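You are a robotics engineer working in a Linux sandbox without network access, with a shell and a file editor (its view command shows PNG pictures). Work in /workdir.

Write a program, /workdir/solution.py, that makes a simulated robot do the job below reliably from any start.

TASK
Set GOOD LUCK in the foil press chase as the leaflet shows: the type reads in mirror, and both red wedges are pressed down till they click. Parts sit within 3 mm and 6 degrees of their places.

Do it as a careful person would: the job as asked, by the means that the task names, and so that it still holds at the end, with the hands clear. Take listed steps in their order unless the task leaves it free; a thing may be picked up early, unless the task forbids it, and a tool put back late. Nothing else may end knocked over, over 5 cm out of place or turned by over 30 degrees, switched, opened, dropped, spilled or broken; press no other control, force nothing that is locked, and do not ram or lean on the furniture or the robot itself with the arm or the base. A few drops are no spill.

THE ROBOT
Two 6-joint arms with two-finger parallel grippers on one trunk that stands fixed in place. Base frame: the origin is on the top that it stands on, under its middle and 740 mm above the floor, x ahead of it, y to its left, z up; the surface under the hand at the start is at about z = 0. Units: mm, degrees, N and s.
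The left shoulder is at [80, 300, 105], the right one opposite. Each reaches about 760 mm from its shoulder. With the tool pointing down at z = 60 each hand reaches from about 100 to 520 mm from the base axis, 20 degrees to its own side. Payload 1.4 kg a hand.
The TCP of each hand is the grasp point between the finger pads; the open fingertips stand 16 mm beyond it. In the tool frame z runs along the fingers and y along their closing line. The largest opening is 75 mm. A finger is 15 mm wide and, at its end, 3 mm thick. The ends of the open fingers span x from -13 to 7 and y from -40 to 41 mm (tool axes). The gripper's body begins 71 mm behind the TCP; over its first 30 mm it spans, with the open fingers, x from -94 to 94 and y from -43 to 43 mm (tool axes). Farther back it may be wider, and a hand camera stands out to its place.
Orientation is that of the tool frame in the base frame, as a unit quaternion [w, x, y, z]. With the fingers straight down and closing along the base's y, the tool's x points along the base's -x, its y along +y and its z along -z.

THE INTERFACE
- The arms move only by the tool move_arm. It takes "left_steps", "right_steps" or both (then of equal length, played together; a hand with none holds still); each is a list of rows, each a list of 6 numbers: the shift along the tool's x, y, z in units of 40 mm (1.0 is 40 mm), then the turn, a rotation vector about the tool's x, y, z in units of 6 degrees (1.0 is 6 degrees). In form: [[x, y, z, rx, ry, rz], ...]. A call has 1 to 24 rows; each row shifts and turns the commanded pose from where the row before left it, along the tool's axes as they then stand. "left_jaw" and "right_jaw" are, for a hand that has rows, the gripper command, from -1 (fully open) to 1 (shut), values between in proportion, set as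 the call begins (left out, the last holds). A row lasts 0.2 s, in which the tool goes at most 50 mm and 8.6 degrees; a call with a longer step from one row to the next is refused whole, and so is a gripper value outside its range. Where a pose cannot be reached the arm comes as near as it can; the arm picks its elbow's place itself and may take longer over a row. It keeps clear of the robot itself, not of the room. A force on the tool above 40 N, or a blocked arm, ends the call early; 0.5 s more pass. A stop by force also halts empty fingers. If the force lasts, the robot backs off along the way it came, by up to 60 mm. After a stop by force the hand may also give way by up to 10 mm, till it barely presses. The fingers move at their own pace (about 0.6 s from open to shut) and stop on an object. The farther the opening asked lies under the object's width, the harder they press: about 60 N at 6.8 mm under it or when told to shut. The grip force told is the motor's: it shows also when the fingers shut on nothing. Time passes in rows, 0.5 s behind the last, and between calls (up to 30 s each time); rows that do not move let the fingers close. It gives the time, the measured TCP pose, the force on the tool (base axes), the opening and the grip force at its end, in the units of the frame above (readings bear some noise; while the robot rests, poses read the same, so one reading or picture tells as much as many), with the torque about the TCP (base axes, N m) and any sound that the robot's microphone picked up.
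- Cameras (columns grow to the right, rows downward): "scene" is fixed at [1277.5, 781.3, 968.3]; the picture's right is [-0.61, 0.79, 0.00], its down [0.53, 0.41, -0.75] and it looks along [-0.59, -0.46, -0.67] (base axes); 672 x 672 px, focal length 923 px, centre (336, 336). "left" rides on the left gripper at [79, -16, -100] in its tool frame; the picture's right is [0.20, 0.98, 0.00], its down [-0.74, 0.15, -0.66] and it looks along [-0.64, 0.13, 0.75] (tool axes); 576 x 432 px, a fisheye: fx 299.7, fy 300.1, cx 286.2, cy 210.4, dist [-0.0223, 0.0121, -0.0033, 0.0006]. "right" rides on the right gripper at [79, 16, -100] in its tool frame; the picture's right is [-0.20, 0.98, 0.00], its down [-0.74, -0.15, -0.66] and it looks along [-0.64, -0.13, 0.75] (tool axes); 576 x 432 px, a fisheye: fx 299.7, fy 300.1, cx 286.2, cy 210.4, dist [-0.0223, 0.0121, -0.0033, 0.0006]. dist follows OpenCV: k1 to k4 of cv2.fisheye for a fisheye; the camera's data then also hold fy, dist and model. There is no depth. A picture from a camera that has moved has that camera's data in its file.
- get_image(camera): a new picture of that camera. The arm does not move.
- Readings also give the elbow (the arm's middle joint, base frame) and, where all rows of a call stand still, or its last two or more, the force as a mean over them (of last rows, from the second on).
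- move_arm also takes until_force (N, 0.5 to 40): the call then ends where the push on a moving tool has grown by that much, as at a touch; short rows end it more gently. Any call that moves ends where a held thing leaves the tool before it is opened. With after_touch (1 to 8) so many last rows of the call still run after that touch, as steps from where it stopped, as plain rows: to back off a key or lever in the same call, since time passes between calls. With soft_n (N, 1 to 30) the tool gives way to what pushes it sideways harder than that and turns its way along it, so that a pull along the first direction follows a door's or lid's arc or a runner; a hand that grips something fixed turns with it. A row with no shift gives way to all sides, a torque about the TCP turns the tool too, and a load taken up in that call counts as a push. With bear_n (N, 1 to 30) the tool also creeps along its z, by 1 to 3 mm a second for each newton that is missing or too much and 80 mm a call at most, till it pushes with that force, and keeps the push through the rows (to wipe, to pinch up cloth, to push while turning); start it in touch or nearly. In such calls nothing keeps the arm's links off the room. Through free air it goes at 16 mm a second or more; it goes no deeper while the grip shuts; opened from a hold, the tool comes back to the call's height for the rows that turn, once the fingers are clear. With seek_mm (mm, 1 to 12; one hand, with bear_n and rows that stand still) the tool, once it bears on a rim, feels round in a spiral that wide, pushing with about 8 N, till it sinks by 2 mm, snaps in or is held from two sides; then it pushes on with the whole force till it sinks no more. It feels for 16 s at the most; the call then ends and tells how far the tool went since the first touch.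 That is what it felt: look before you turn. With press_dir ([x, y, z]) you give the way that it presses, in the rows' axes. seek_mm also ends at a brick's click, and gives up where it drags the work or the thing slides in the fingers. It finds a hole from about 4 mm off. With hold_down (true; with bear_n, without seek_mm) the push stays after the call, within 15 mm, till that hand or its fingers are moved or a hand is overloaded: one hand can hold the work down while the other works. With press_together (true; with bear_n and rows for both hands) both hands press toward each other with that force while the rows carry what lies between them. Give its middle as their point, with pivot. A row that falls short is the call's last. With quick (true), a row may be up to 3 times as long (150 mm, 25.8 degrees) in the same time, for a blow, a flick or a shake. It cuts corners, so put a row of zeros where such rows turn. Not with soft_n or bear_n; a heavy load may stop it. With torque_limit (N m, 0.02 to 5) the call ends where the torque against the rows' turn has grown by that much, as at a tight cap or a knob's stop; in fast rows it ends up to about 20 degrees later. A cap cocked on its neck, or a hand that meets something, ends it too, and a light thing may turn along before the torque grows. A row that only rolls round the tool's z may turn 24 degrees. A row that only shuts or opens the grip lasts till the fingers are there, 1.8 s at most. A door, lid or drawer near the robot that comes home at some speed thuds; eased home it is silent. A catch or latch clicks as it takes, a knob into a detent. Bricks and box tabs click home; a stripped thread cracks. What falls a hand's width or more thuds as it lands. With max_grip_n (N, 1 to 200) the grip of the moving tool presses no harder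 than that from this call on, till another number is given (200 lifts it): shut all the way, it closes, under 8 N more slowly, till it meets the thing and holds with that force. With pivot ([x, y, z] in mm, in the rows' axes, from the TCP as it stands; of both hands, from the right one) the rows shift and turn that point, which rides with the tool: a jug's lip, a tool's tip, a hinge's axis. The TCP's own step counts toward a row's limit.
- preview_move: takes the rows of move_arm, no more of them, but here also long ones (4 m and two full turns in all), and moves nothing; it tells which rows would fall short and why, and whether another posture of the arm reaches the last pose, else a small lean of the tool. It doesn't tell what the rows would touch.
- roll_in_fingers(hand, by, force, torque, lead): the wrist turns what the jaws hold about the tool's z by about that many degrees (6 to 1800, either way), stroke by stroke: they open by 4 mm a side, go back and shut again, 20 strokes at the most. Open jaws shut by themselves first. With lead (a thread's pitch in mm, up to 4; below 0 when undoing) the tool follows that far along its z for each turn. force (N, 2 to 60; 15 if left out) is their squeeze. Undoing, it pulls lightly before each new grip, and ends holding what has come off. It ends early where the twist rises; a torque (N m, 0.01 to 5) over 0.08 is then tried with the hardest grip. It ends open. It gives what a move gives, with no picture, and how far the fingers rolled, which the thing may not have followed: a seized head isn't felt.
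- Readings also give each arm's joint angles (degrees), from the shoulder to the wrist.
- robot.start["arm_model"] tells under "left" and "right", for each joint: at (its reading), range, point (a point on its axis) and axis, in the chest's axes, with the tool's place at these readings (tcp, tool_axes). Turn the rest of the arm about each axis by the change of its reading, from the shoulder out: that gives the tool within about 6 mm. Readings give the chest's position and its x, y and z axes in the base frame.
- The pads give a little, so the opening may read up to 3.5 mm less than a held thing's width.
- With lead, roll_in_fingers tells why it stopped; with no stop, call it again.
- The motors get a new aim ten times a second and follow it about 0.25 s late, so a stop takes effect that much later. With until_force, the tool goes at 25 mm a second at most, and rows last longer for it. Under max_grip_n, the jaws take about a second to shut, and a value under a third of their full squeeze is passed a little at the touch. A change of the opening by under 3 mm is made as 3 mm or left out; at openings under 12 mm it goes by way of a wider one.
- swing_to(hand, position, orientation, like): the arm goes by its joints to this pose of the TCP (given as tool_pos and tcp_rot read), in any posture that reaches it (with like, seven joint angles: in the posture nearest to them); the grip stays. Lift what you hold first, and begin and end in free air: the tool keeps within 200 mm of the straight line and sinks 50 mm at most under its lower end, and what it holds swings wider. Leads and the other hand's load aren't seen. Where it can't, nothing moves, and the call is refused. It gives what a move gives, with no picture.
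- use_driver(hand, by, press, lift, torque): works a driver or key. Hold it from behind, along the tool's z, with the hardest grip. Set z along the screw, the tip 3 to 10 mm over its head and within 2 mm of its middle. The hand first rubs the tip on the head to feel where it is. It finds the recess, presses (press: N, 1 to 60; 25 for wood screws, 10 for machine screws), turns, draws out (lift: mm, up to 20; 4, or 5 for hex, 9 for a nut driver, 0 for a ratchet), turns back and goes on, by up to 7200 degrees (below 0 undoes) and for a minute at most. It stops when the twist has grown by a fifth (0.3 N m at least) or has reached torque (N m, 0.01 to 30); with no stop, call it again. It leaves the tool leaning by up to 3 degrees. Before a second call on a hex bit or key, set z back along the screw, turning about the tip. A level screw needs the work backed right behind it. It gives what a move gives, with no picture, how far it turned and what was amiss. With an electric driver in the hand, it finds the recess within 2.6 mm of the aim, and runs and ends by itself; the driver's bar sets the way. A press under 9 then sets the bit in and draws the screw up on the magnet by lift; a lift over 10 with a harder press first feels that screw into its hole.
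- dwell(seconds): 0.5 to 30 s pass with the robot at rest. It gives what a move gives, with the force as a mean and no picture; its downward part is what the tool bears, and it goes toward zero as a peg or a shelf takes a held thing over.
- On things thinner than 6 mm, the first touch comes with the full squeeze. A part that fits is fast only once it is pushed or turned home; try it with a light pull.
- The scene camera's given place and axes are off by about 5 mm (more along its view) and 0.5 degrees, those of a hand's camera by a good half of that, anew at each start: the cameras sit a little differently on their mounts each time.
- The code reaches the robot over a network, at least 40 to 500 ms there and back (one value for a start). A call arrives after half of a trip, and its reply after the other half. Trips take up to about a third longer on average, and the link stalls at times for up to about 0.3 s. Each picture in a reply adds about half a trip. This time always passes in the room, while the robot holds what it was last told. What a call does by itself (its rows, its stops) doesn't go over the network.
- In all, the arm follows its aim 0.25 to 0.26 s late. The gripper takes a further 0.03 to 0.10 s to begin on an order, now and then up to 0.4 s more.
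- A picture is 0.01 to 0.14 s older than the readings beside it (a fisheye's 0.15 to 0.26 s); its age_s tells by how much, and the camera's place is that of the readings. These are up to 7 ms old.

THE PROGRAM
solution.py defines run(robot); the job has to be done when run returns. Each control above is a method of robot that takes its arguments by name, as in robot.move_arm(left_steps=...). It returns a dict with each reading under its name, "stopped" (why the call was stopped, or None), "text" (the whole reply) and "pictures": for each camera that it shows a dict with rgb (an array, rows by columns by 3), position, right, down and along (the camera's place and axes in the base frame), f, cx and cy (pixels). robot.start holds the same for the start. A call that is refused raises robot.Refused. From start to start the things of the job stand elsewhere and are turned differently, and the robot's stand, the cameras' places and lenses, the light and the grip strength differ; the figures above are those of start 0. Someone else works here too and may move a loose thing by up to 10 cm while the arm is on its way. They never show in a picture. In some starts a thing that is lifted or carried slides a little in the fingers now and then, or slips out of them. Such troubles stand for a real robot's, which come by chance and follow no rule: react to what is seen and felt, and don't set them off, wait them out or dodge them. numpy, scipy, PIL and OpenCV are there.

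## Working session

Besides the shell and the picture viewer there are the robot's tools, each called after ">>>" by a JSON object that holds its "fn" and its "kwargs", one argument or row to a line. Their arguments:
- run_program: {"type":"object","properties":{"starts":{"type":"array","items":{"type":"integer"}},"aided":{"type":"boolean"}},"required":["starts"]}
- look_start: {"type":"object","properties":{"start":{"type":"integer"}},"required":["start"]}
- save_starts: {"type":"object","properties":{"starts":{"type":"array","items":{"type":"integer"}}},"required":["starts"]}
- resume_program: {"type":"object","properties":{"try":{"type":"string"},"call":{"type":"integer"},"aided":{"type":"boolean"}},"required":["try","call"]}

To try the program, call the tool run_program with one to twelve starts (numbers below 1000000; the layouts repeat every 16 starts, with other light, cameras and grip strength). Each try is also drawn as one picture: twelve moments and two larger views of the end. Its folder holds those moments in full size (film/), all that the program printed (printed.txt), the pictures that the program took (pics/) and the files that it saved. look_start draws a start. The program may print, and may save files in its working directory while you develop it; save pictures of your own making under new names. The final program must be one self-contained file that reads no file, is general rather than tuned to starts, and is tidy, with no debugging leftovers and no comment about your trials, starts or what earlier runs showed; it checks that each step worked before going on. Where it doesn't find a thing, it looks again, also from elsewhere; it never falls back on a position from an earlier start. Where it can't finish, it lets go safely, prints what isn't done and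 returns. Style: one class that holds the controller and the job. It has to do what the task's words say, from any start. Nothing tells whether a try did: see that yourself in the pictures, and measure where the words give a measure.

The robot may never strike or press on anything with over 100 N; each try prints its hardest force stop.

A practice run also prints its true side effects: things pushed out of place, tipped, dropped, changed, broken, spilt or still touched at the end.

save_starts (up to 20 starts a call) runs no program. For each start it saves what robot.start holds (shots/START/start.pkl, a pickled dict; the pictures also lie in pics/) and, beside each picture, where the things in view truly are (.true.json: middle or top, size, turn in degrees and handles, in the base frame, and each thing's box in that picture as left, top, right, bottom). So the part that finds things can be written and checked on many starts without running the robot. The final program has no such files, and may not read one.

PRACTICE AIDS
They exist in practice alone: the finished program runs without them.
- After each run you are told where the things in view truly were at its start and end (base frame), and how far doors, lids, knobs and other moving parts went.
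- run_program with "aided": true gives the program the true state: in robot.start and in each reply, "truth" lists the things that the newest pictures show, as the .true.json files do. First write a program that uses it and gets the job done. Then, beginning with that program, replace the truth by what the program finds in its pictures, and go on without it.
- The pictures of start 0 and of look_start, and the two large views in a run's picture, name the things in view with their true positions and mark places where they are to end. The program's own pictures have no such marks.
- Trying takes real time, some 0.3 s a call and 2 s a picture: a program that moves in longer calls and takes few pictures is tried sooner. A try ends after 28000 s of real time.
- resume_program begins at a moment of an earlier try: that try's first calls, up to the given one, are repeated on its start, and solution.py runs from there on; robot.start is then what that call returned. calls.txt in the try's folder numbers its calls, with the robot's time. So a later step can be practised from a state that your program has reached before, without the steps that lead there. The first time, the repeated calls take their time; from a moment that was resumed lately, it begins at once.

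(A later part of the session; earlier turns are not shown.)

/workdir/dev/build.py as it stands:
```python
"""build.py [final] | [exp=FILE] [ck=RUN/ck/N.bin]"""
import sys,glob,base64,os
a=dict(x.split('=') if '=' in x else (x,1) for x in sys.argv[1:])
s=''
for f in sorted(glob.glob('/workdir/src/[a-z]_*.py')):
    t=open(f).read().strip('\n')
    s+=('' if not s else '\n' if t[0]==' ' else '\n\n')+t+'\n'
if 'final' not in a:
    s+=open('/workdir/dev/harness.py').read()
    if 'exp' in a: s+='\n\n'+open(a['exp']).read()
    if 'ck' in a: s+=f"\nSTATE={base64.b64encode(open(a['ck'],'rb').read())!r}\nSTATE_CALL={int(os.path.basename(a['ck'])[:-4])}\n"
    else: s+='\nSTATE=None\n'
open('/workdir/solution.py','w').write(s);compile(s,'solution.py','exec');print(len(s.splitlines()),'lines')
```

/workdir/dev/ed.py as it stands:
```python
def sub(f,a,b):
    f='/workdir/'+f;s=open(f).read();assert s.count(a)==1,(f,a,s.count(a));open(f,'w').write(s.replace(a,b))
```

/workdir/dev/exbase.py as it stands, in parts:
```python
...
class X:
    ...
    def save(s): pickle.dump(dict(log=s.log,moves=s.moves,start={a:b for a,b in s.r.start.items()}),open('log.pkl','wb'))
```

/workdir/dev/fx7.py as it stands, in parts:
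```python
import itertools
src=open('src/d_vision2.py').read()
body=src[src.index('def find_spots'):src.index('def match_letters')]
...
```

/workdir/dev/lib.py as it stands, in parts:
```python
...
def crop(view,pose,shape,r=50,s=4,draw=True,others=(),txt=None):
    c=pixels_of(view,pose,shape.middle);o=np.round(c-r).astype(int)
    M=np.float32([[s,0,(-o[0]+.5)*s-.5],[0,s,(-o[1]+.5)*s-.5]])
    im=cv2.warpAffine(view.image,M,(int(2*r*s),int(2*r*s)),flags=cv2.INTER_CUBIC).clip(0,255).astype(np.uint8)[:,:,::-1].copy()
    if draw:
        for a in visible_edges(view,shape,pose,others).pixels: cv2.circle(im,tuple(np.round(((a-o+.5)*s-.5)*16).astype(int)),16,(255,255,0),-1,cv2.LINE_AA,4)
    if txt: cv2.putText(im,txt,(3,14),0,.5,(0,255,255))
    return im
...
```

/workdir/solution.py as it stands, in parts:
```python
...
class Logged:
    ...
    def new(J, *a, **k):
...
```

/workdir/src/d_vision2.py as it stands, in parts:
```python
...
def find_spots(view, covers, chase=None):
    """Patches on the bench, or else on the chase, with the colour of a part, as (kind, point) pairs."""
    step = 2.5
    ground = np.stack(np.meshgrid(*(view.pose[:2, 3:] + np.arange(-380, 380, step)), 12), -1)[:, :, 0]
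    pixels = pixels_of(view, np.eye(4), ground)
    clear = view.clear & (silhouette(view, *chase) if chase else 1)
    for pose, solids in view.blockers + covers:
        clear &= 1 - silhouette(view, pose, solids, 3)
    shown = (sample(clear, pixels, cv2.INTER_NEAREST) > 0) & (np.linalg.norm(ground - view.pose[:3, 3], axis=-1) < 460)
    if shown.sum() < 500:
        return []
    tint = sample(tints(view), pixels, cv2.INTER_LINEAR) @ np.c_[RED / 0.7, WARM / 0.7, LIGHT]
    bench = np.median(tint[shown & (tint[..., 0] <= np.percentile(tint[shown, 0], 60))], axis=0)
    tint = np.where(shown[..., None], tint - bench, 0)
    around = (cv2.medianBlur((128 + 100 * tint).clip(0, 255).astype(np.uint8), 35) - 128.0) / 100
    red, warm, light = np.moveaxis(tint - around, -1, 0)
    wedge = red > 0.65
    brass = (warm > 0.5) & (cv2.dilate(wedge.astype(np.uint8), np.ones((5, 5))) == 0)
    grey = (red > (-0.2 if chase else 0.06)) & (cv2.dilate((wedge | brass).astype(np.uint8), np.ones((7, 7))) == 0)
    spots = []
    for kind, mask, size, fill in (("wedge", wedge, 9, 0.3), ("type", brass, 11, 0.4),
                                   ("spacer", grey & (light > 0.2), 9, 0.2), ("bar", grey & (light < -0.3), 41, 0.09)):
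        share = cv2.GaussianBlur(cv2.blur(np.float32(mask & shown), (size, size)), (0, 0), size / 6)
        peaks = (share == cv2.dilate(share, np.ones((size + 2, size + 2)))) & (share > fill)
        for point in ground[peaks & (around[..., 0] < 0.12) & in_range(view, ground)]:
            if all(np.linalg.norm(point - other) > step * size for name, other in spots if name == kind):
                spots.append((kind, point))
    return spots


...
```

```bash
cd /workdir && python - <<'E'
exec(open('dev/ed.py').read())
sub('src/d_vision2.py','''    spots = []
    for kind, mask, size, fill in (("wedge", wedge, 9, 0.3), ("type", brass, 11, 0.4),
                                   ("spacer", grey & (light > 0.2), 9, 0.2), ("bar", grey & (light < -0.3), 41, 0.09)):
''','''    dark, spots = grey & (light < (-0.3 if chase else -0.13)), []
    for kind, mask, size, fill in (("wedge", wedge, 9, 0.3), ("type", brass, 11, 0.4),
                                   ("spacer", grey & (light > 0.2), 9, 0.2), ("bar", dark, 41, 0.09)):
''')
E
python dev/build.py final && cp solution.py dev/final_060.py && awk 'length>120' solution.py | wc -l && diff dev/final_056.py solution.py
```

```text
2255 lines
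0
394a395
>     marks = np.array(rows, float)
407c408
<                   grain=(9, 10))
---
>                   grain=(9, 10), marks=Record(edges=marks, solids=solids, middle=RIM * Z, kind="chase"))
857,860c858,869
<     fits = [refine(view, shape, pose, (20, 20, 12, 1, 1, 5), reaches=(6, 4, 3, 2))
<             for _, pose in search(view, shape, poses, 20, stride=2)[:4]]
<     best = max(filter(None, fits), key=lambda fit: fit.count, default=None)
<     return best if best and best.quality > 0.62 and best.count > 45 else None
---
>     fits = [refine(view, shape, pose @ turn(Z, yaw), (20, 20, 12, 1, 1, 5), reaches=(6, 4, 3, 2))
>             for _, pose in search(view, shape, poses, 20, stride=2)[:4]
>             for yaw in ((0, 180) if shape is CHASE else (0,))]
>     return max((fit for fit in fits if fit and fit.quality > 0.62 and fit.count > 45),
>                key=lambda fit: fit.count * fit.quality, default=None)
> 
> 
> def marks_favour(view, pose):
>     """How much better the chase's label and arrows show for this pose than for the one half a turn from it."""
>     scores = [max([score for score, _ in search(view, CHASE.marks, [pose @ turn(Z, yaw)], 1)] + [0])
>               for yaw in (0, 180)]
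>     return (scores[0] - scores[1]) * visible_edges(view, CHASE, pose).share
892c901
<     spots = []
---
>     dark, spots = grey & (light < (-0.3 if chase else -0.13)), []
894c903
<                                    ("spacer", grey & (light > 0.2), 9, 0.2), ("bar", grey & (light < -0.3), 41, 0.09)):
---
>                                    ("spacer", grey & (light > 0.2), 9, 0.2), ("bar", dark, 41, 0.09)):
2086a2096,2106
>     def orient_chase(self):
>         """Makes sure from close by which way round the chase lies: only its label and arrows tell its ends apart."""
>         def favour():
>             return marks_favour(self.chase.seen, self.pose_of(self.chase)) if self.chase.seen else 0
> 
>         if not self.survey(lambda: abs(favour()) > 0.3, self.middle_of(self.chase), 220, 20):
>             raise RuntimeError("the chase's label was not seen")
>         if favour() < 0:
>             self.state[self.chase.slots[2]] += 180
>             self.parts = [part for part in self.parts if part.where == "bench"]
> 
2219a2240
>             self.orient_chase()
```

>>> {"fn": "run_program", "kwargs": {
  "starts": [224,225,226,227,228,229,230,231,232,233,234,236]
}}

```text
start 224: the program ran to its end; ended at 1075 s after 642 calls; force stops 0; side effects: none; picture: runs/060_start224/film.png
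truly, at the start (base frame, mm): line spacing bar middle [796.0, 248.0, 5.0], turned -29.0 degrees; end spacer middle [299.0, 209.0, 10.0], turned 18.0 degrees; letter g type block middle [501.0, 42.0, 12.0], turned -46.0 degrees; letter o type block middle [703.0, 166.0, 12.0], turned -119.0 degrees; letter o type block middle [338.0, -5.0, 12.0], turned -145.0 degrees; letter d type block middle [445.0, 78.0, 12.0], turned 150.0 degrees; end spacer middle [220.0, 56.0, 10.0], turned 100.0 degrees; letter l type block middle [490.0, 345.0, 12.0], turned -11.0 degrees; letter u type block middle [105.0, 79.0, 12.0], turned 27.0 degrees; letter c type block middle [551.0, 95.0, 12.0], turned -80.0 degrees; letter k type block middle [652.0, 7.0, 12.0], turned -165.0 degrees; locking wedge middle [350.0, 264.0, 7.0], turned 55.0 degrees; leaflet middle [479.0, -148.0, 133.0], turned 180.0 degrees; letter t type block middle [230.0, 140.0, 12.0], turned 176.0 degrees; letter e type block middle [610.0, 200.0, 12.0], turned 180.0 degrees; leaflet middle [450.0, -571.0, 133.0], turned 0.0 degrees
truly, at the end (base frame, mm): line spacing bar middle [450.0, 165.0, 11.0], turned 0.0 degrees; end spacer middle [398.0, 187.0, 16.0], turned 0.0 degrees; letter g type block middle [415.0, 143.0, 18.0], turned -180.0 degrees; letter o type block middle [460.0, 143.0, 18.0], turned 0.0 degrees; letter o type block middle [437.0, 143.0, 18.0], turned -180.0 degrees; letter d type block middle [482.0, 143.0, 18.0], turned -180.0 degrees; end spacer middle [398.0, 143.0, 16.0], turned -180.0 degrees; letter l type block middle [413.0, 187.0, 18.0], turned 180.0 degrees; letter u type block middle [435.0, 187.0, 18.0], turned 180.0 degrees; letter c type block middle [457.0,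 187.0, 18.0], turned 180.0 degrees; letter k type block middle [481.0, 187.0, 18.0], turned 180.0 degrees; locking wedge middle [501.0, 187.0, 17.0], turned 0.0 degrees; locking wedge middle [501.0, 143.0, 17.0], turned 0.0 degrees; letter t type block middle [230.0, 140.0, 12.0], turned 176.0 degrees; leaflet middle [479.0, -148.0, 133.0], turned 180.0 degrees; leaflet middle [450.0, -571.0, 133.0], turned 0.0 degrees
Trouble with the G: the G slipped out of the fingers.
Trouble with the K: out of reach.
Trouble with the wedge: no free way.
Trouble with the wedge: no free way.
GOOD LUCK is set, and both wedges have clicked.

start 225: the program ran to its end; ended at 918 s after 484 calls; force stops 0; side effects: none; picture: runs/060_start225/film.png
truly, at the start (base frame, mm): line spacing bar middle [338.0, 232.0, 5.0], turned -6.0 degrees; end spacer middle [340.0, -314.0, 10.0], turned 30.0 degrees; letter o type block middle [312.0, 132.0, 12.0], turned 108.0 degrees; letter o type block middle [137.0, 110.0, 12.0], turned 176.0 degrees; letter d type block middle [387.0, -148.0, 12.0], turned -97.0 degrees; end spacer middle [349.0, 5.0, 10.0], turned 83.0 degrees; letter l type block middle [138.0, 173.0, 12.0], turned -34.0 degrees; letter u type block middle [108.0, -31.0, 12.0], turned -105.0 degrees; letter c type block middle [304.0, 385.0, 12.0], turned 88.0 degrees; letter k type block middle [264.0, 137.0, 12.0], turned -112.0 degrees; locking wedge middle [316.0, -144.0, 7.0], turned -35.0 degrees; locking wedge middle [352.0, 75.0, 7.0], turned 108.0 degrees; letter t type block middle [260.0, -220.0, 12.0], turned -94.0 degrees; letter e type block middle [200.0, 160.0, 12.0], turned -90.0 degrees; leaflet middle [557.0, -31.0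, 133.0], turned -97.0 degrees
truly, at the end (base frame, mm): line spacing bar middle [235.0, 0.0, 11.0], turned -90.0 degrees; end spacer middle [213.0, -52.0, 16.0], turned 90.0 degrees; letter g type block middle [257.0, -35.0, 18.0], turned -90.0 degrees; letter o type block middle [257.0, 10.0, 18.0], turned 90.0 degrees; letter o type block middle [257.0, -13.0, 18.0], turned -90.0 degrees; letter d type block middle [257.0, 32.0, 18.0], turned -90.0 degrees; end spacer middle [257.0, -52.0, 16.0], turned 90.0 degrees; letter l type block middle [213.0, -37.0, 18.0], turned -90.0 degrees; letter u type block middle [213.0, -15.0, 18.0], turned -90.0 degrees; letter c type block middle [213.0, 7.0, 18.0], turned -90.0 degrees; letter k type block middle [213.0, 31.0, 18.0], turned -90.0 degrees; locking wedge middle [213.0, 51.0, 17.0], turned 90.0 degrees; locking wedge middle [257.0, 51.0, 17.0], turned 90.0 degrees; letter t type block middle [260.0, -220.0, 12.0], turned -94.0 degrees; letter e type block middle [200.0, 160.0, 12.0], turned -90.0 degrees; leaflet middle [557.0, -31.0, 133.0], turned -97.0 degrees
GOOD LUCK is set, and both wedges have clicked.

start 226: the program ran to its end; ended at 825 s after 531 calls; force stops 0; side effects: none; picture: runs/060_start226/film.png
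truly, at the start (base frame, mm): line spacing bar middle [153.0, 199.0, 5.0], turned 23.0 degrees; end spacer middle [143.0, -279.0, 10.0], turned -128.0 degrees; letter g type block middle [384.0, 130.0, 12.0], turned 94.0 degrees; letter o type block middle [202.0, 130.0, 12.0], turned -171.0 degrees; letter o type block middle [149.0, 82.0, 12.0], turned -154.0 degrees; letter d type block middle [192.0, -320.0, 12.0], turned -116.0 degrees; end spacer middle [150.0, -17.0, 10.0], turned -30.0 degrees; letter l type block middle [346.0, 175.0, 12.0], turned -51.0 degrees; letter u type block middle [228.0, -121.0, 12.0], turned 82.0 degrees; letter c type block middle [420.0, 1.0, 12.0], turned 31.0 degrees; letter k type block middle [234.0, 343.0, 12.0], turned -16.0 degrees; locking wedge middle [411.0, -81.0, 7.0], turned 122.0 degrees; locking wedge middle [408.0, -288.0, 7.0], turned 159.0 degrees; letter t type block middle [310.0, -220.0, 12.0], turned -94.0 degrees; letter e type block middle [250.0, 160.0, 12.0], turned -90.0 degrees; leaflet middle [589.0, -33.0, 133.0], turned -85.0 degrees
truly, at the end (base frame, mm): line spacing bar middle [285.0, 0.0, 11.0], turned -90.0 degrees; end spacer middle [263.0, -52.0, 16.0], turned -90.0 degrees; letter g type block middle [307.0, -35.0, 18.0], turned -90.0 degrees; letter o type block middle [307.0, -13.0, 18.0], turned -90.0 degrees; letter o type block middle [307.0, 10.0, 18.0], turned -90.0 degrees; letter d type block middle [307.0, 32.0, 18.0], turned -90.0 degrees; end spacer middle [307.0, -52.0, 16.0], turned 90.0 degrees; letter l type block middle [263.0, -37.0, 18.0], turned -90.0 degrees; letter u type block middle [263.0, -15.0, 18.0], turned -90.0 degrees; letter c type block middle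 [263.0, 7.0, 18.0], turned -90.0 degrees; letter k type block middle [263.0, 31.0, 18.0], turned -90.0 degrees; locking wedge middle [307.0, 51.0, 17.0], turned 90.0 degrees; locking wedge middle [263.0, 51.0, 17.0], turned 90.0 degrees; letter t type block middle [310.0, -220.0, 12.0], turned -94.0 degrees; letter e type block middle [250.0, 160.0, 12.0], turned -90.0 degrees; leaflet middle [589.0, -33.0, 133.0], turned -85.0 degrees
Trouble with the D: the D slipped out of the fingers.
GOOD LUCK is set, and both wedges have clicked.

start 227: the simulator could not run this start; take another

start 228: the program ran to its end; ended at 945 s after 572 calls; force stops 0; side effects: none; picture: runs/060_start228/film.png
truly, at the start (base frame, mm): line spacing bar middle [396.0, 107.0, 5.0], turned -113.0 degrees; end spacer middle [396.0, -4.0, 10.0], turned 131.0 degrees; letter g type block middle [275.0, 236.0, 12.0], turned 126.0 degrees; letter o type block middle [159.0, 38.0, 12.0], turned -68.0 degrees; letter o type block middle [408.0, -172.0, 12.0], turned -121.0 degrees; letter d type block middle [199.0, 179.0, 12.0], turned -172.0 degrees; end spacer middle [329.0, -351.0, 10.0], turned -62.0 degrees; letter l type block middle [412.0, 341.0, 12.0], turned -129.0 degrees; letter u type block middle [75.0, -100.0, 12.0], turned 82.0 degrees; letter c type block middle [227.0, 390.0, 12.0], turned 118.0 degrees; letter k type block middle [358.0, 283.0, 12.0], turned 129.0 degrees; locking wedge middle [382.0, -255.0, 7.0], turned -71.0 degrees; locking wedge middle [470.0, -304.0, 7.0], turned -70.0 degrees; letter t type block middle [310.0, -220.0, 12.0], turned -94.0 degrees; letter e type block middle [250.0, 160.0, 12.0],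 turned -90.0 degrees; leaflet middle [584.0, 68.0, 133.0], turned -98.0 degrees
truly, at the end (base frame, mm): line spacing bar middle [285.0, 0.0, 11.0], turned -90.0 degrees; end spacer middle [307.0, -52.0, 16.0], turned -90.0 degrees; letter g type block middle [307.0, -35.0, 18.0], turned -90.0 degrees; letter o type block middle [307.0, 10.0, 18.0], turned -90.0 degrees; letter o type block middle [307.0, -13.0, 18.0], turned -90.0 degrees; letter d type block middle [307.0, 33.0, 18.0], turned -90.0 degrees; end spacer middle [263.0, -52.0, 16.0], turned 90.0 degrees; letter l type block middle [263.0, -37.0, 18.0], turned -90.0 degrees; letter u type block middle [263.0, -15.0, 18.0], turned -90.0 degrees; letter c type block middle [263.0, 7.0, 18.0], turned -90.0 degrees; letter k type block middle [263.0, 31.0, 18.0], turned -90.0 degrees; locking wedge middle [307.0, 51.0, 17.0], turned -90.0 degrees; locking wedge middle [263.0, 51.0, 17.0], turned -90.0 degrees; letter t type block middle [310.0, -220.0, 12.0], turned -94.0 degrees; letter e type block middle [250.0, 160.0, 12.0], turned -90.0 degrees; leaflet middle [584.0, 68.0, 133.0], turned -98.0 degrees
GOOD LUCK is set, and both wedges have clicked.

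start 229: the program ran to its end; ended at 985 s after 523 calls; force stops 0; side effects: none; picture: runs/060_start229/film.png
truly, at the start (base frame, mm): line spacing bar middle [435.0, 276.0, 5.0], turned -69.0 degrees; end spacer middle [461.0, -74.0, 10.0], turned 178.0 degrees; letter g type block middle [332.0, 164.0, 12.0], turned -175.0 degrees; letter o type block middle [432.0, 89.0, 12.0], turned -143.0 degrees; letter o type block middle [428.0, 19.0, 12.0], turned -8.0 degrees; letter d type block middle [450.0, 152.0, 12.0], turned 134.0 degrees; end spacer middle [323.0, -114.0, 10.0], turned 35.0 degrees; letter l type block middle [130.0, 30.0, 12.0], turned -72.0 degrees; letter u type block middle [180.0, -312.0, 12.0], turned -125.0 degrees; letter c type block middle [343.0, 306.0, 12.0], turned -61.0 degrees; letter k type block middle [208.0, 275.0, 12.0], turned 107.0 degrees; locking wedge middle [383.0, 105.0, 7.0], turned 79.0 degrees; locking wedge middle [376.0, 16.0, 7.0], turned 32.0 degrees; letter t type block middle [310.0, -170.0, 12.0], turned -94.0 degrees; letter e type block middle [250.0, 210.0, 12.0], turned -90.0 degrees; leaflet middle [605.0, 23.0, 133.0], turned -97.0 degrees
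truly, at the end (base frame, mm): line spacing bar middle [285.0, 50.0, 11.0], turned -90.0 degrees; end spacer middle [263.0, -2.0, 16.0], turned 90.0 degrees; letter g type block middle [307.0, 15.0, 18.0], turned -90.0 degrees; letter o type block middle [307.0, 60.0, 18.0], turned 90.0 degrees; letter o type block middle [307.0, 37.0, 18.0], turned 90.0 degrees; letter d type block middle [307.0, 82.0, 18.0], turned -90.0 degrees; end spacer middle [307.0, -3.0, 16.0], turned 90.0 degrees; letter l type block middle [263.0, 13.0, 18.0], turned -90.0 degrees; letter u type block middle [263.0, 35.0, 18.0], turned -90.0 degrees; letter c type block middle [263.0, 57.0, 18.0], turned -90.0 degrees; letter k type block middle [263.0, 81.0, 18.0], turned -90.0 degrees; locking wedge middle [263.0, 101.0, 17.0], turned 90.0 degrees; locking wedge middle [307.0, 101.0, 17.0], turned 90.0 degrees; letter e type block middle [250.0, 210.0, 12.0], turned -90.0 degrees; letter t type block middle [310.0, -170.0, 12.0], turned -94.0 degrees
GOOD LUCK is set, and both wedges have clicked.

start 230: the program ran to its end; ended at 1071 s after 605 calls; force stops 0; side effects: none; picture: runs/060_start230/film.png
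truly, at the start (base frame, mm): line spacing bar middle [126.0, -69.0, 5.0], turned 91.0 degrees; end spacer middle [373.0, -320.0, 10.0], turned -36.0 degrees; letter g type block middle [330.0, -336.0, 12.0], turned 103.0 degrees; letter o type block middle [300.0, 166.0, 12.0], turned -97.0 degrees; letter o type block middle [217.0, -102.0, 12.0], turned -66.0 degrees; letter d type block middle [261.0, -463.0, 12.0], turned 83.0 degrees; end spacer middle [142.0, -241.0, 10.0], turned -102.0 degrees; letter l type block middle [391.0, -147.0, 12.0], turned -136.0 degrees; letter u type block middle [442.0, -254.0, 12.0], turned -41.0 degrees; letter c type block middle [138.0, 68.0, 12.0], turned 83.0 degrees; letter k type block middle [204.0, -37.0, 12.0], turned 148.0 degrees; locking wedge middle [426.0, -374.0, 7.0], turned 112.0 degrees; locking wedge middle [199.0, -548.0, 7.0], turned 119.0 degrees; letter t type block middle [310.0, -420.0, 12.0], turned -94.0 degrees; leaflet middle [611.0, -250.0, 133.0], turned -78.0 degrees; letter e type block middle [250.0, -40.0, 12.0], turned -90.0 degrees
truly, at the end (base frame, mm): line spacing bar middle [285.0, -200.0, 11.0], turned 90.0 degrees; end spacer middle [307.0, -252.0, 16.0], turned -90.0 degrees; letter g type block middle [307.0, -235.0, 18.0], turned -90.0 degrees; letter o type block middle [307.0, -190.0, 18.0], turned -90.0 degrees; letter o type block middle [307.0, -213.0, 18.0], turned -90.0 degrees; letter d type block middle [307.0, -168.0, 18.0], turned -90.0 degrees; end spacer middle [263.0, -252.0, 16.0], turned -90.0 degrees; letter l type block middle [263.0, -237.0, 18.0], turned -90.0 degrees; letter u type block middle [263.0, -215.0, 18.0], turned -90.0 degrees; letter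 c type block middle [263.0, -193.0, 18.0], turned -90.0 degrees; letter k type block middle [263.0, -169.0, 18.0], turned -90.0 degrees; locking wedge middle [307.0, -149.0, 17.0], turned 90.0 degrees; locking wedge middle [263.0, -149.0, 17.0], turned 90.0 degrees; letter t type block middle [310.0, -420.0, 12.0], turned -94.0 degrees; letter e type block middle [250.0, -39.0, 12.0], turned -88.0 degrees; leaflet middle [611.0, -250.0, 133.0], turned -78.0 degrees
Trouble with the K: the K slipped out of the fingers.
GOOD LUCK is set, and both wedges have clicked.

start 231: the program ran to its end; ended at 878 s after 505 calls; force stops 0; side effects: none; picture: runs/060_start231/film.png
truly, at the start (base frame, mm): line spacing bar middle [424.0, 496.0, 5.0], turned -135.0 degrees; end spacer middle [414.0, -17.0, 10.0], turned 5.0 degrees; letter g type block middle [154.0, 171.0, 12.0], turned -42.0 degrees; letter o type block middle [412.0, 124.0, 12.0], turned -165.0 degrees; letter d type block middle [335.0, -30.0, 12.0], turned -80.0 degrees; end spacer middle [243.0, -208.0, 10.0], turned 147.0 degrees; letter l type block middle [418.0, 245.0, 12.0], turned 2.0 degrees; letter u type block middle [165.0, -199.0, 12.0], turned 5.0 degrees; letter c type block middle [361.0, 242.0, 12.0], turned 175.0 degrees; letter k type block middle [284.0, 392.0, 12.0], turned 56.0 degrees; locking wedge middle [423.0, 58.0, 7.0], turned 58.0 degrees; locking wedge middle [408.0, 191.0, 7.0], turned 66.0 degrees; letter e type block middle [250.0, 260.0, 12.0], turned -90.0 degrees; letter t type block middle [310.0, -120.0, 12.0], turned -94.0 degrees; leaflet middle [572.0, 133.0, 133.0], turned -93.0 degrees
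truly, at the end (base frame, mm): line spacing bar middle [285.0, 100.0, 11.0], turned 90.0 degrees; end spacer middle [307.0, 48.0, 16.0], turned 90.0 degrees; letter g type block middle [307.0, 65.0, 18.0], turned -90.0 degrees; letter o type block middle [307.0, 87.0, 18.0], turned 90.0 degrees; letter o type block middle [307.0, 110.0, 18.0], turned 90.0 degrees; letter d type block middle [307.0, 132.0, 18.0], turned -90.0 degrees; end spacer middle [263.0, 48.0, 16.0], turned -90.0 degrees; letter l type block middle [264.0, 63.0, 18.0], turned -90.0 degrees; letter u type block middle [263.0, 85.0, 18.0], turned -90.0 degrees; letter c type block middle [263.0, 107.0, 18.0], turned -90.0 degrees; letter k type block middle [263.0, 131.0, 18.0], turned -90.0 degrees; locking wedge middle [307.0, 151.0, 17.0], turned 90.0 degrees; locking wedge middle [263.0, 151.0, 17.0], turned 90.0 degrees; letter e type block middle [250.0, 260.0, 12.0], turned -90.0 degrees; letter t type block middle [310.0, -120.0, 12.0], turned -94.0 degrees; leaflet middle [572.0, 133.0, 133.0], turned -93.0 degrees
GOOD LUCK is set, and both wedges have clicked.

start 232: the program ran to its end; ended at 762 s after 493 calls; force stops 0; side effects: none; picture: runs/060_start232/film.png
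truly, at the start (base frame, mm): line spacing bar middle [126.0, 181.0, 5.0], turned 173.0 degrees; end spacer middle [305.0, -271.0, 10.0], turned 123.0 degrees; letter g type block middle [384.0, -1.0, 12.0], turned -71.0 degrees; letter o type block middle [420.0, 396.0, 12.0], turned 61.0 degrees; letter o type block middle [375.0, 163.0, 12.0], turned -89.0 degrees; letter d type block middle [179.0, 101.0, 12.0], turned 161.0 degrees; end spacer middle [109.0, -169.0, 10.0], turned -147.0 degrees; letter l type block middle [223.0, 355.0, 12.0], turned 104.0 degrees; letter u type block middle [310.0, -89.0, 12.0], turned 169.0 degrees; letter c type block middle [365.0, 388.0, 12.0], turned 105.0 degrees; letter k type block middle [354.0, 260.0, 12.0], turned 20.0 degrees; locking wedge middle [174.0, -180.0, 7.0], turned -24.0 degrees; locking wedge middle [400.0, -119.0, 7.0], turned 19.0 degrees; letter t type block middle [310.0, -170.0, 12.0], turned -94.0 degrees; letter e type block middle [250.0, 210.0, 12.0], turned -90.0 degrees; leaflet middle [610.0, 58.0, 133.0], turned -90.0 degrees
truly, at the end (base frame, mm): line spacing bar middle [285.0, 50.0, 11.0], turned 90.0 degrees; end spacer middle [307.0, -2.0, 16.0], turned -90.0 degrees; letter g type block middle [307.0, 15.0, 18.0], turned -90.0 degrees; letter o type block middle [307.0, 60.0, 18.0], turned -90.0 degrees; letter o type block middle [307.0, 37.0, 18.0], turned -90.0 degrees; letter d type block middle [307.0, 82.0, 18.0], turned -90.0 degrees; end spacer middle [263.0, -2.0, 16.0], turned -90.0 degrees; letter l type block middle [263.0, 13.0, 18.0], turned -90.0 degrees; letter u type block middle [263.0, 35.0, 18.0], turned -90.0 degrees; letter c type block middle [263.0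, 57.0, 18.0], turned -90.0 degrees; letter k type block middle [263.0, 81.0, 18.0], turned -90.0 degrees; locking wedge middle [263.0, 101.0, 17.0], turned -89.0 degrees; locking wedge middle [307.0, 101.0, 17.0], turned 90.0 degrees; letter e type block middle [250.0, 210.0, 12.0], turned -90.0 degrees; letter t type block middle [310.0, -170.0, 12.0], turned -94.0 degrees; leaflet middle [610.0, 58.0, 133.0], turned -90.0 degrees
Trouble with the bar: out of reach.
Trouble with the bar: out of reach.
GOOD LUCK is set, and both wedges have clicked.

start 233: the program ran to its end; ended at 883 s after 577 calls; force stops 0; side effects: none; picture: runs/060_start233/film.png
truly, at the start (base frame, mm): line spacing bar middle [300.0, 310.0, 5.0], turned -39.0 degrees; end spacer middle [405.0, -100.0, 10.0], turned 138.0 degrees; letter g type block middle [421.0, 309.0, 12.0], turned 90.0 degrees; letter o type block middle [150.0, 22.0, 12.0], turned -2.0 degrees; letter o type block middle [403.0, -355.0, 12.0], turned 93.0 degrees; letter d type block middle [149.0, 87.0, 12.0], turned -24.0 degrees; end spacer middle [280.0, -296.0, 10.0], turned 39.0 degrees; letter l type block middle [95.0, 151.0, 12.0], turned 24.0 degrees; letter u type block middle [422.0, -195.0, 12.0], turned -52.0 degrees; letter c type block middle [156.0, 225.0, 12.0], turned 83.0 degrees; letter k type block middle [482.0, 220.0, 12.0], turned -47.0 degrees; locking wedge middle [188.0, 150.0, 7.0], turned 11.0 degrees; locking wedge middle [279.0, -139.0, 7.0], turned 61.0 degrees; letter t type block middle [310.0, -220.0, 12.0], turned -94.0 degrees; letter e type block middle [250.0, 160.0, 12.0], turned -90.0 degrees; leaflet middle [596.0, -89.0, 133.0], turned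 -91.0 degrees
truly, at the end (base frame, mm): line spacing bar middle [285.0, 0.0, 11.0], turned -90.0 degrees; end spacer middle [263.0, -52.0, 16.0], turned -90.0 degrees; letter g type block middle [307.0, -35.0, 18.0], turned -90.0 degrees; letter o type block middle [307.0, -13.0, 18.0], turned 90.0 degrees; letter o type block middle [307.0, 10.0, 18.0], turned 90.0 degrees; letter d type block middle [307.0, 32.0, 18.0], turned -90.0 degrees; end spacer middle [307.0, -52.0, 16.0], turned 90.0 degrees; letter l type block middle [263.0, -37.0, 18.0], turned -90.0 degrees; letter u type block middle [263.0, -15.0, 18.0], turned -90.0 degrees; letter c type block middle [263.0, 7.0, 18.0], turned -90.0 degrees; letter k type block middle [263.0, 31.0, 18.0], turned -90.0 degrees; locking wedge middle [307.0, 51.0, 17.0], turned 90.0 degrees; locking wedge middle [263.0, 51.0, 17.0], turned -90.0 degrees; letter t type block middle [310.0, -220.0, 12.0], turned -94.0 degrees; letter e type block middle [250.0, 160.0, 12.0], turned -90.0 degrees; leaflet middle [596.0, -89.0, 133.0], turned -91.0 degrees
Trouble with the wedge: the wedge slipped out of the fingers.
GOOD LUCK is set, and both wedges have clicked.

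start 234: the program ran to its end; ended at 843 s after 555 calls; force stops 0; side effects: none; picture: runs/060_start234/film.png
truly, at the start (base frame, mm): line spacing bar middle [154.0, 209.0, 5.0], turned 66.0 degrees; end spacer middle [235.0, -243.0, 10.0], turned -150.0 degrees; letter g type block middle [462.0, -47.0, 12.0], turned -24.0 degrees; letter o type block middle [378.0, -13.0, 12.0], turned -111.0 degrees; letter o type block middle [306.0, -333.0, 12.0], turned -131.0 degrees; letter d type block middle [81.0, -58.0, 12.0], turned 113.0 degrees; end spacer middle [410.0, -297.0, 10.0], turned -148.0 degrees; letter l type block middle [425.0, -1.0, 12.0], turned 88.0 degrees; letter u type block middle [369.0, -130.0, 12.0], turned -48.0 degrees; letter c type block middle [405.0, 118.0, 12.0], turned 6.0 degrees; letter k type block middle [189.0, 1.0, 12.0], turned -166.0 degrees; locking wedge middle [240.0, -133.0, 7.0], turned 167.0 degrees; locking wedge middle [194.0, -194.0, 7.0], turned 21.0 degrees; letter t type block middle [310.0, -220.0, 12.0], turned -94.0 degrees; letter e type block middle [250.0, 160.0, 12.0], turned -90.0 degrees; leaflet middle [610.0, 50.0, 133.0], turned -86.0 degrees
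truly, at the end (base frame, mm): line spacing bar middle [285.0, 0.0, 11.0], turned -90.0 degrees; end spacer middle [307.0, -52.0, 16.0], turned -90.0 degrees; letter g type block middle [307.0, -35.0, 18.0], turned -90.0 degrees; letter o type block middle [307.0, -13.0, 18.0], turned -90.0 degrees; letter o type block middle [307.0, 10.0, 18.0], turned -90.0 degrees; letter d type block middle [307.0, 32.0, 18.0], turned -90.0 degrees; end spacer middle [263.0, -52.0, 16.0], turned -90.0 degrees; letter l type block middle [263.0, -37.0, 18.0], turned -90.0 degrees; letter u type block middle [263.0, -15.0, 18.0], turned -90.0 degrees; letter c type block middle [263.0, 7.0, 18.0], turned -90.0 degrees; letter k type block middle [263.0, 31.0, 18.0], turned -90.0 degrees; locking wedge middle [263.0, 51.0, 17.0], turned 90.0 degrees; locking wedge middle [307.0, 51.0, 17.0], turned 90.0 degrees; letter t type block middle [310.0, -220.0, 12.0], turned -94.0 degrees; letter e type block middle [250.0, 160.0, 12.0], turned -90.0 degrees; leaflet middle [610.0, 50.0, 133.0], turned -86.0 degrees
GOOD LUCK is set, and both wedges have clicked.

start 236: the program ran to its end; ended at 865 s after 492 calls; force stops 0; side effects: none; picture: runs/060_start236/film.png
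truly, at the start (base frame, mm): line spacing bar middle [194.0, 108.0, 5.0], turned -89.0 degrees; end spacer middle [258.0, -254.0, 10.0], turned 103.0 degrees; letter g type block middle [123.0, 125.0, 12.0], turned 86.0 degrees; letter o type block middle [380.0, 276.0, 12.0], turned -63.0 degrees; letter o type block middle [336.0, -297.0, 12.0], turned 175.0 degrees; letter d type block middle [226.0, -138.0, 12.0], turned 38.0 degrees; end spacer middle [305.0, 143.0, 10.0], turned 33.0 degrees; letter l type block middle [226.0, -210.0, 12.0], turned -44.0 degrees; letter u type block middle [392.0, -2.0, 12.0], turned -164.0 degrees; letter c type block middle [139.0, 198.0, 12.0], turned -12.0 degrees; letter k type block middle [223.0, 328.0, 12.0], turned -169.0 degrees; locking wedge middle [378.0, -102.0, 7.0], turned 116.0 degrees; locking wedge middle [352.0, -193.0, 7.0], turned 171.0 degrees; letter t type block middle [310.0, -220.0, 12.0], turned -94.0 degrees; letter e type block middle [250.0, 160.0, 12.0], turned -90.0 degrees; leaflet middle [554.0, 3.0, 133.0], turned -83.0 degrees
truly, at the end (base frame, mm): line spacing bar middle [285.0, 0.0, 11.0], turned -90.0 degrees; end spacer middle [263.0, -52.0, 16.0], turned -90.0 degrees; letter g type block middle [307.0, -35.0, 18.0], turned -90.0 degrees; letter o type block middle [307.0, -13.0, 18.0], turned -90.0 degrees; letter o type block middle [307.0, 10.0, 18.0], turned -90.0 degrees; letter d type block middle [307.0, 33.0, 18.0], turned -90.0 degrees; end spacer middle [307.0, -52.0, 16.0], turned -90.0 degrees; letter l type block middle [263.0, -37.0, 18.0], turned -90.0 degrees; letter u type block middle [263.0, -15.0, 18.0], turned -90.0 degrees; letter c type block middle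 [263.0, 7.0, 18.0], turned -90.0 degrees; letter k type block middle [263.0, 31.0, 18.0], turned -90.0 degrees; locking wedge middle [307.0, 51.0, 17.0], turned 90.0 degrees; locking wedge middle [263.0, 51.0, 17.0], turned -90.0 degrees; letter t type block middle [310.0, -220.0, 12.0], turned -94.0 degrees; letter e type block middle [250.0, 160.0, 12.0], turned -90.0 degrees; leaflet middle [554.0, 3.0, 133.0], turned -83.0 degrees
GOOD LUCK is set, and both wedges have clicked.
```

```bash
cd /workdir; cmp solution.py runs/060_start236/solution.py && echo same; grep -nEi 'start [0-9]|trial|debug|todo|open\(' solution.py | head -3; python - <<'E'
from PIL import Image, ImageDraw
import glob
s=Image.new('RGB',(4*330,3*220))
for i,st in enumerate((224,225,226,228,229,230,231,232,233,234,236)):
    ps=sorted((p for p in glob.glob(f'runs/060_start{st}/pics/*.png') if 'scene' not in p),key=lambda p:int(p.split('/')[-1].split('_')[0]))
    im=Image.open(ps[-1]).convert('RGB').crop((40,0,430,260)).resize((330,220));ImageDraw.Draw(im).text((2,2),str(st),fill='yellow')
    s.paste(im,((i%4)*330,(i//4)*220))
s.save('dev/m0.png')
E
```

```text
same
```

View /workdir/dev/m0.png

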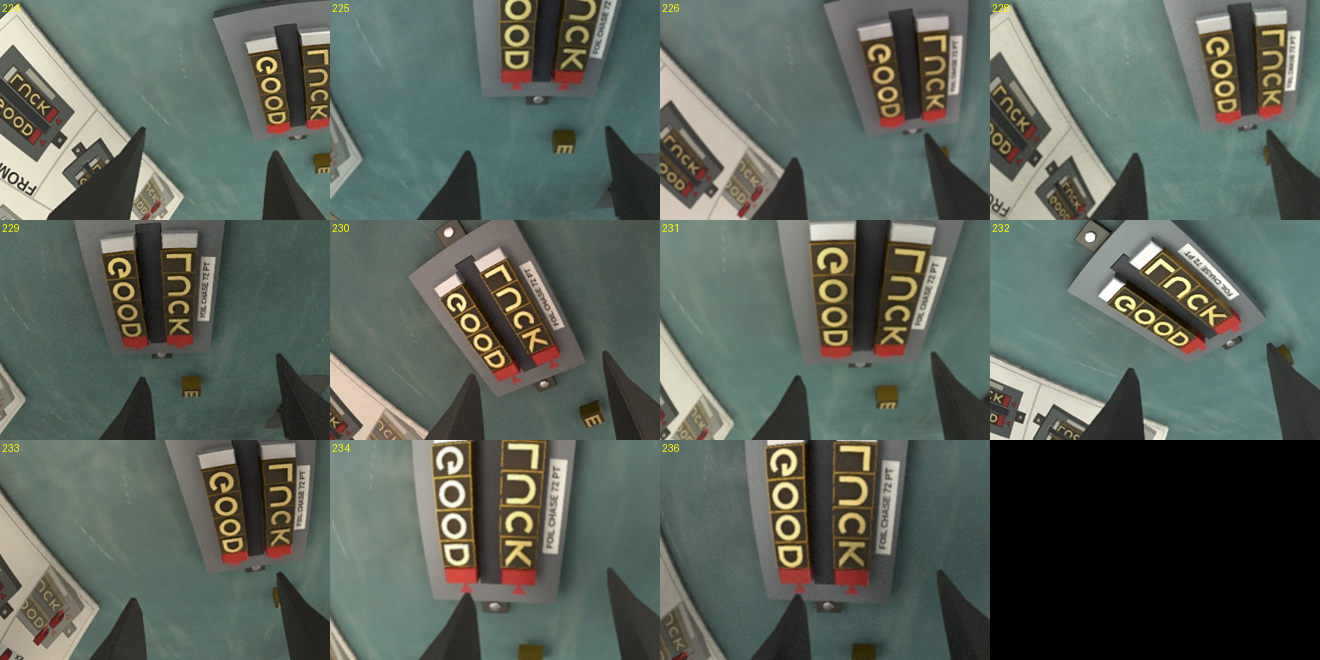

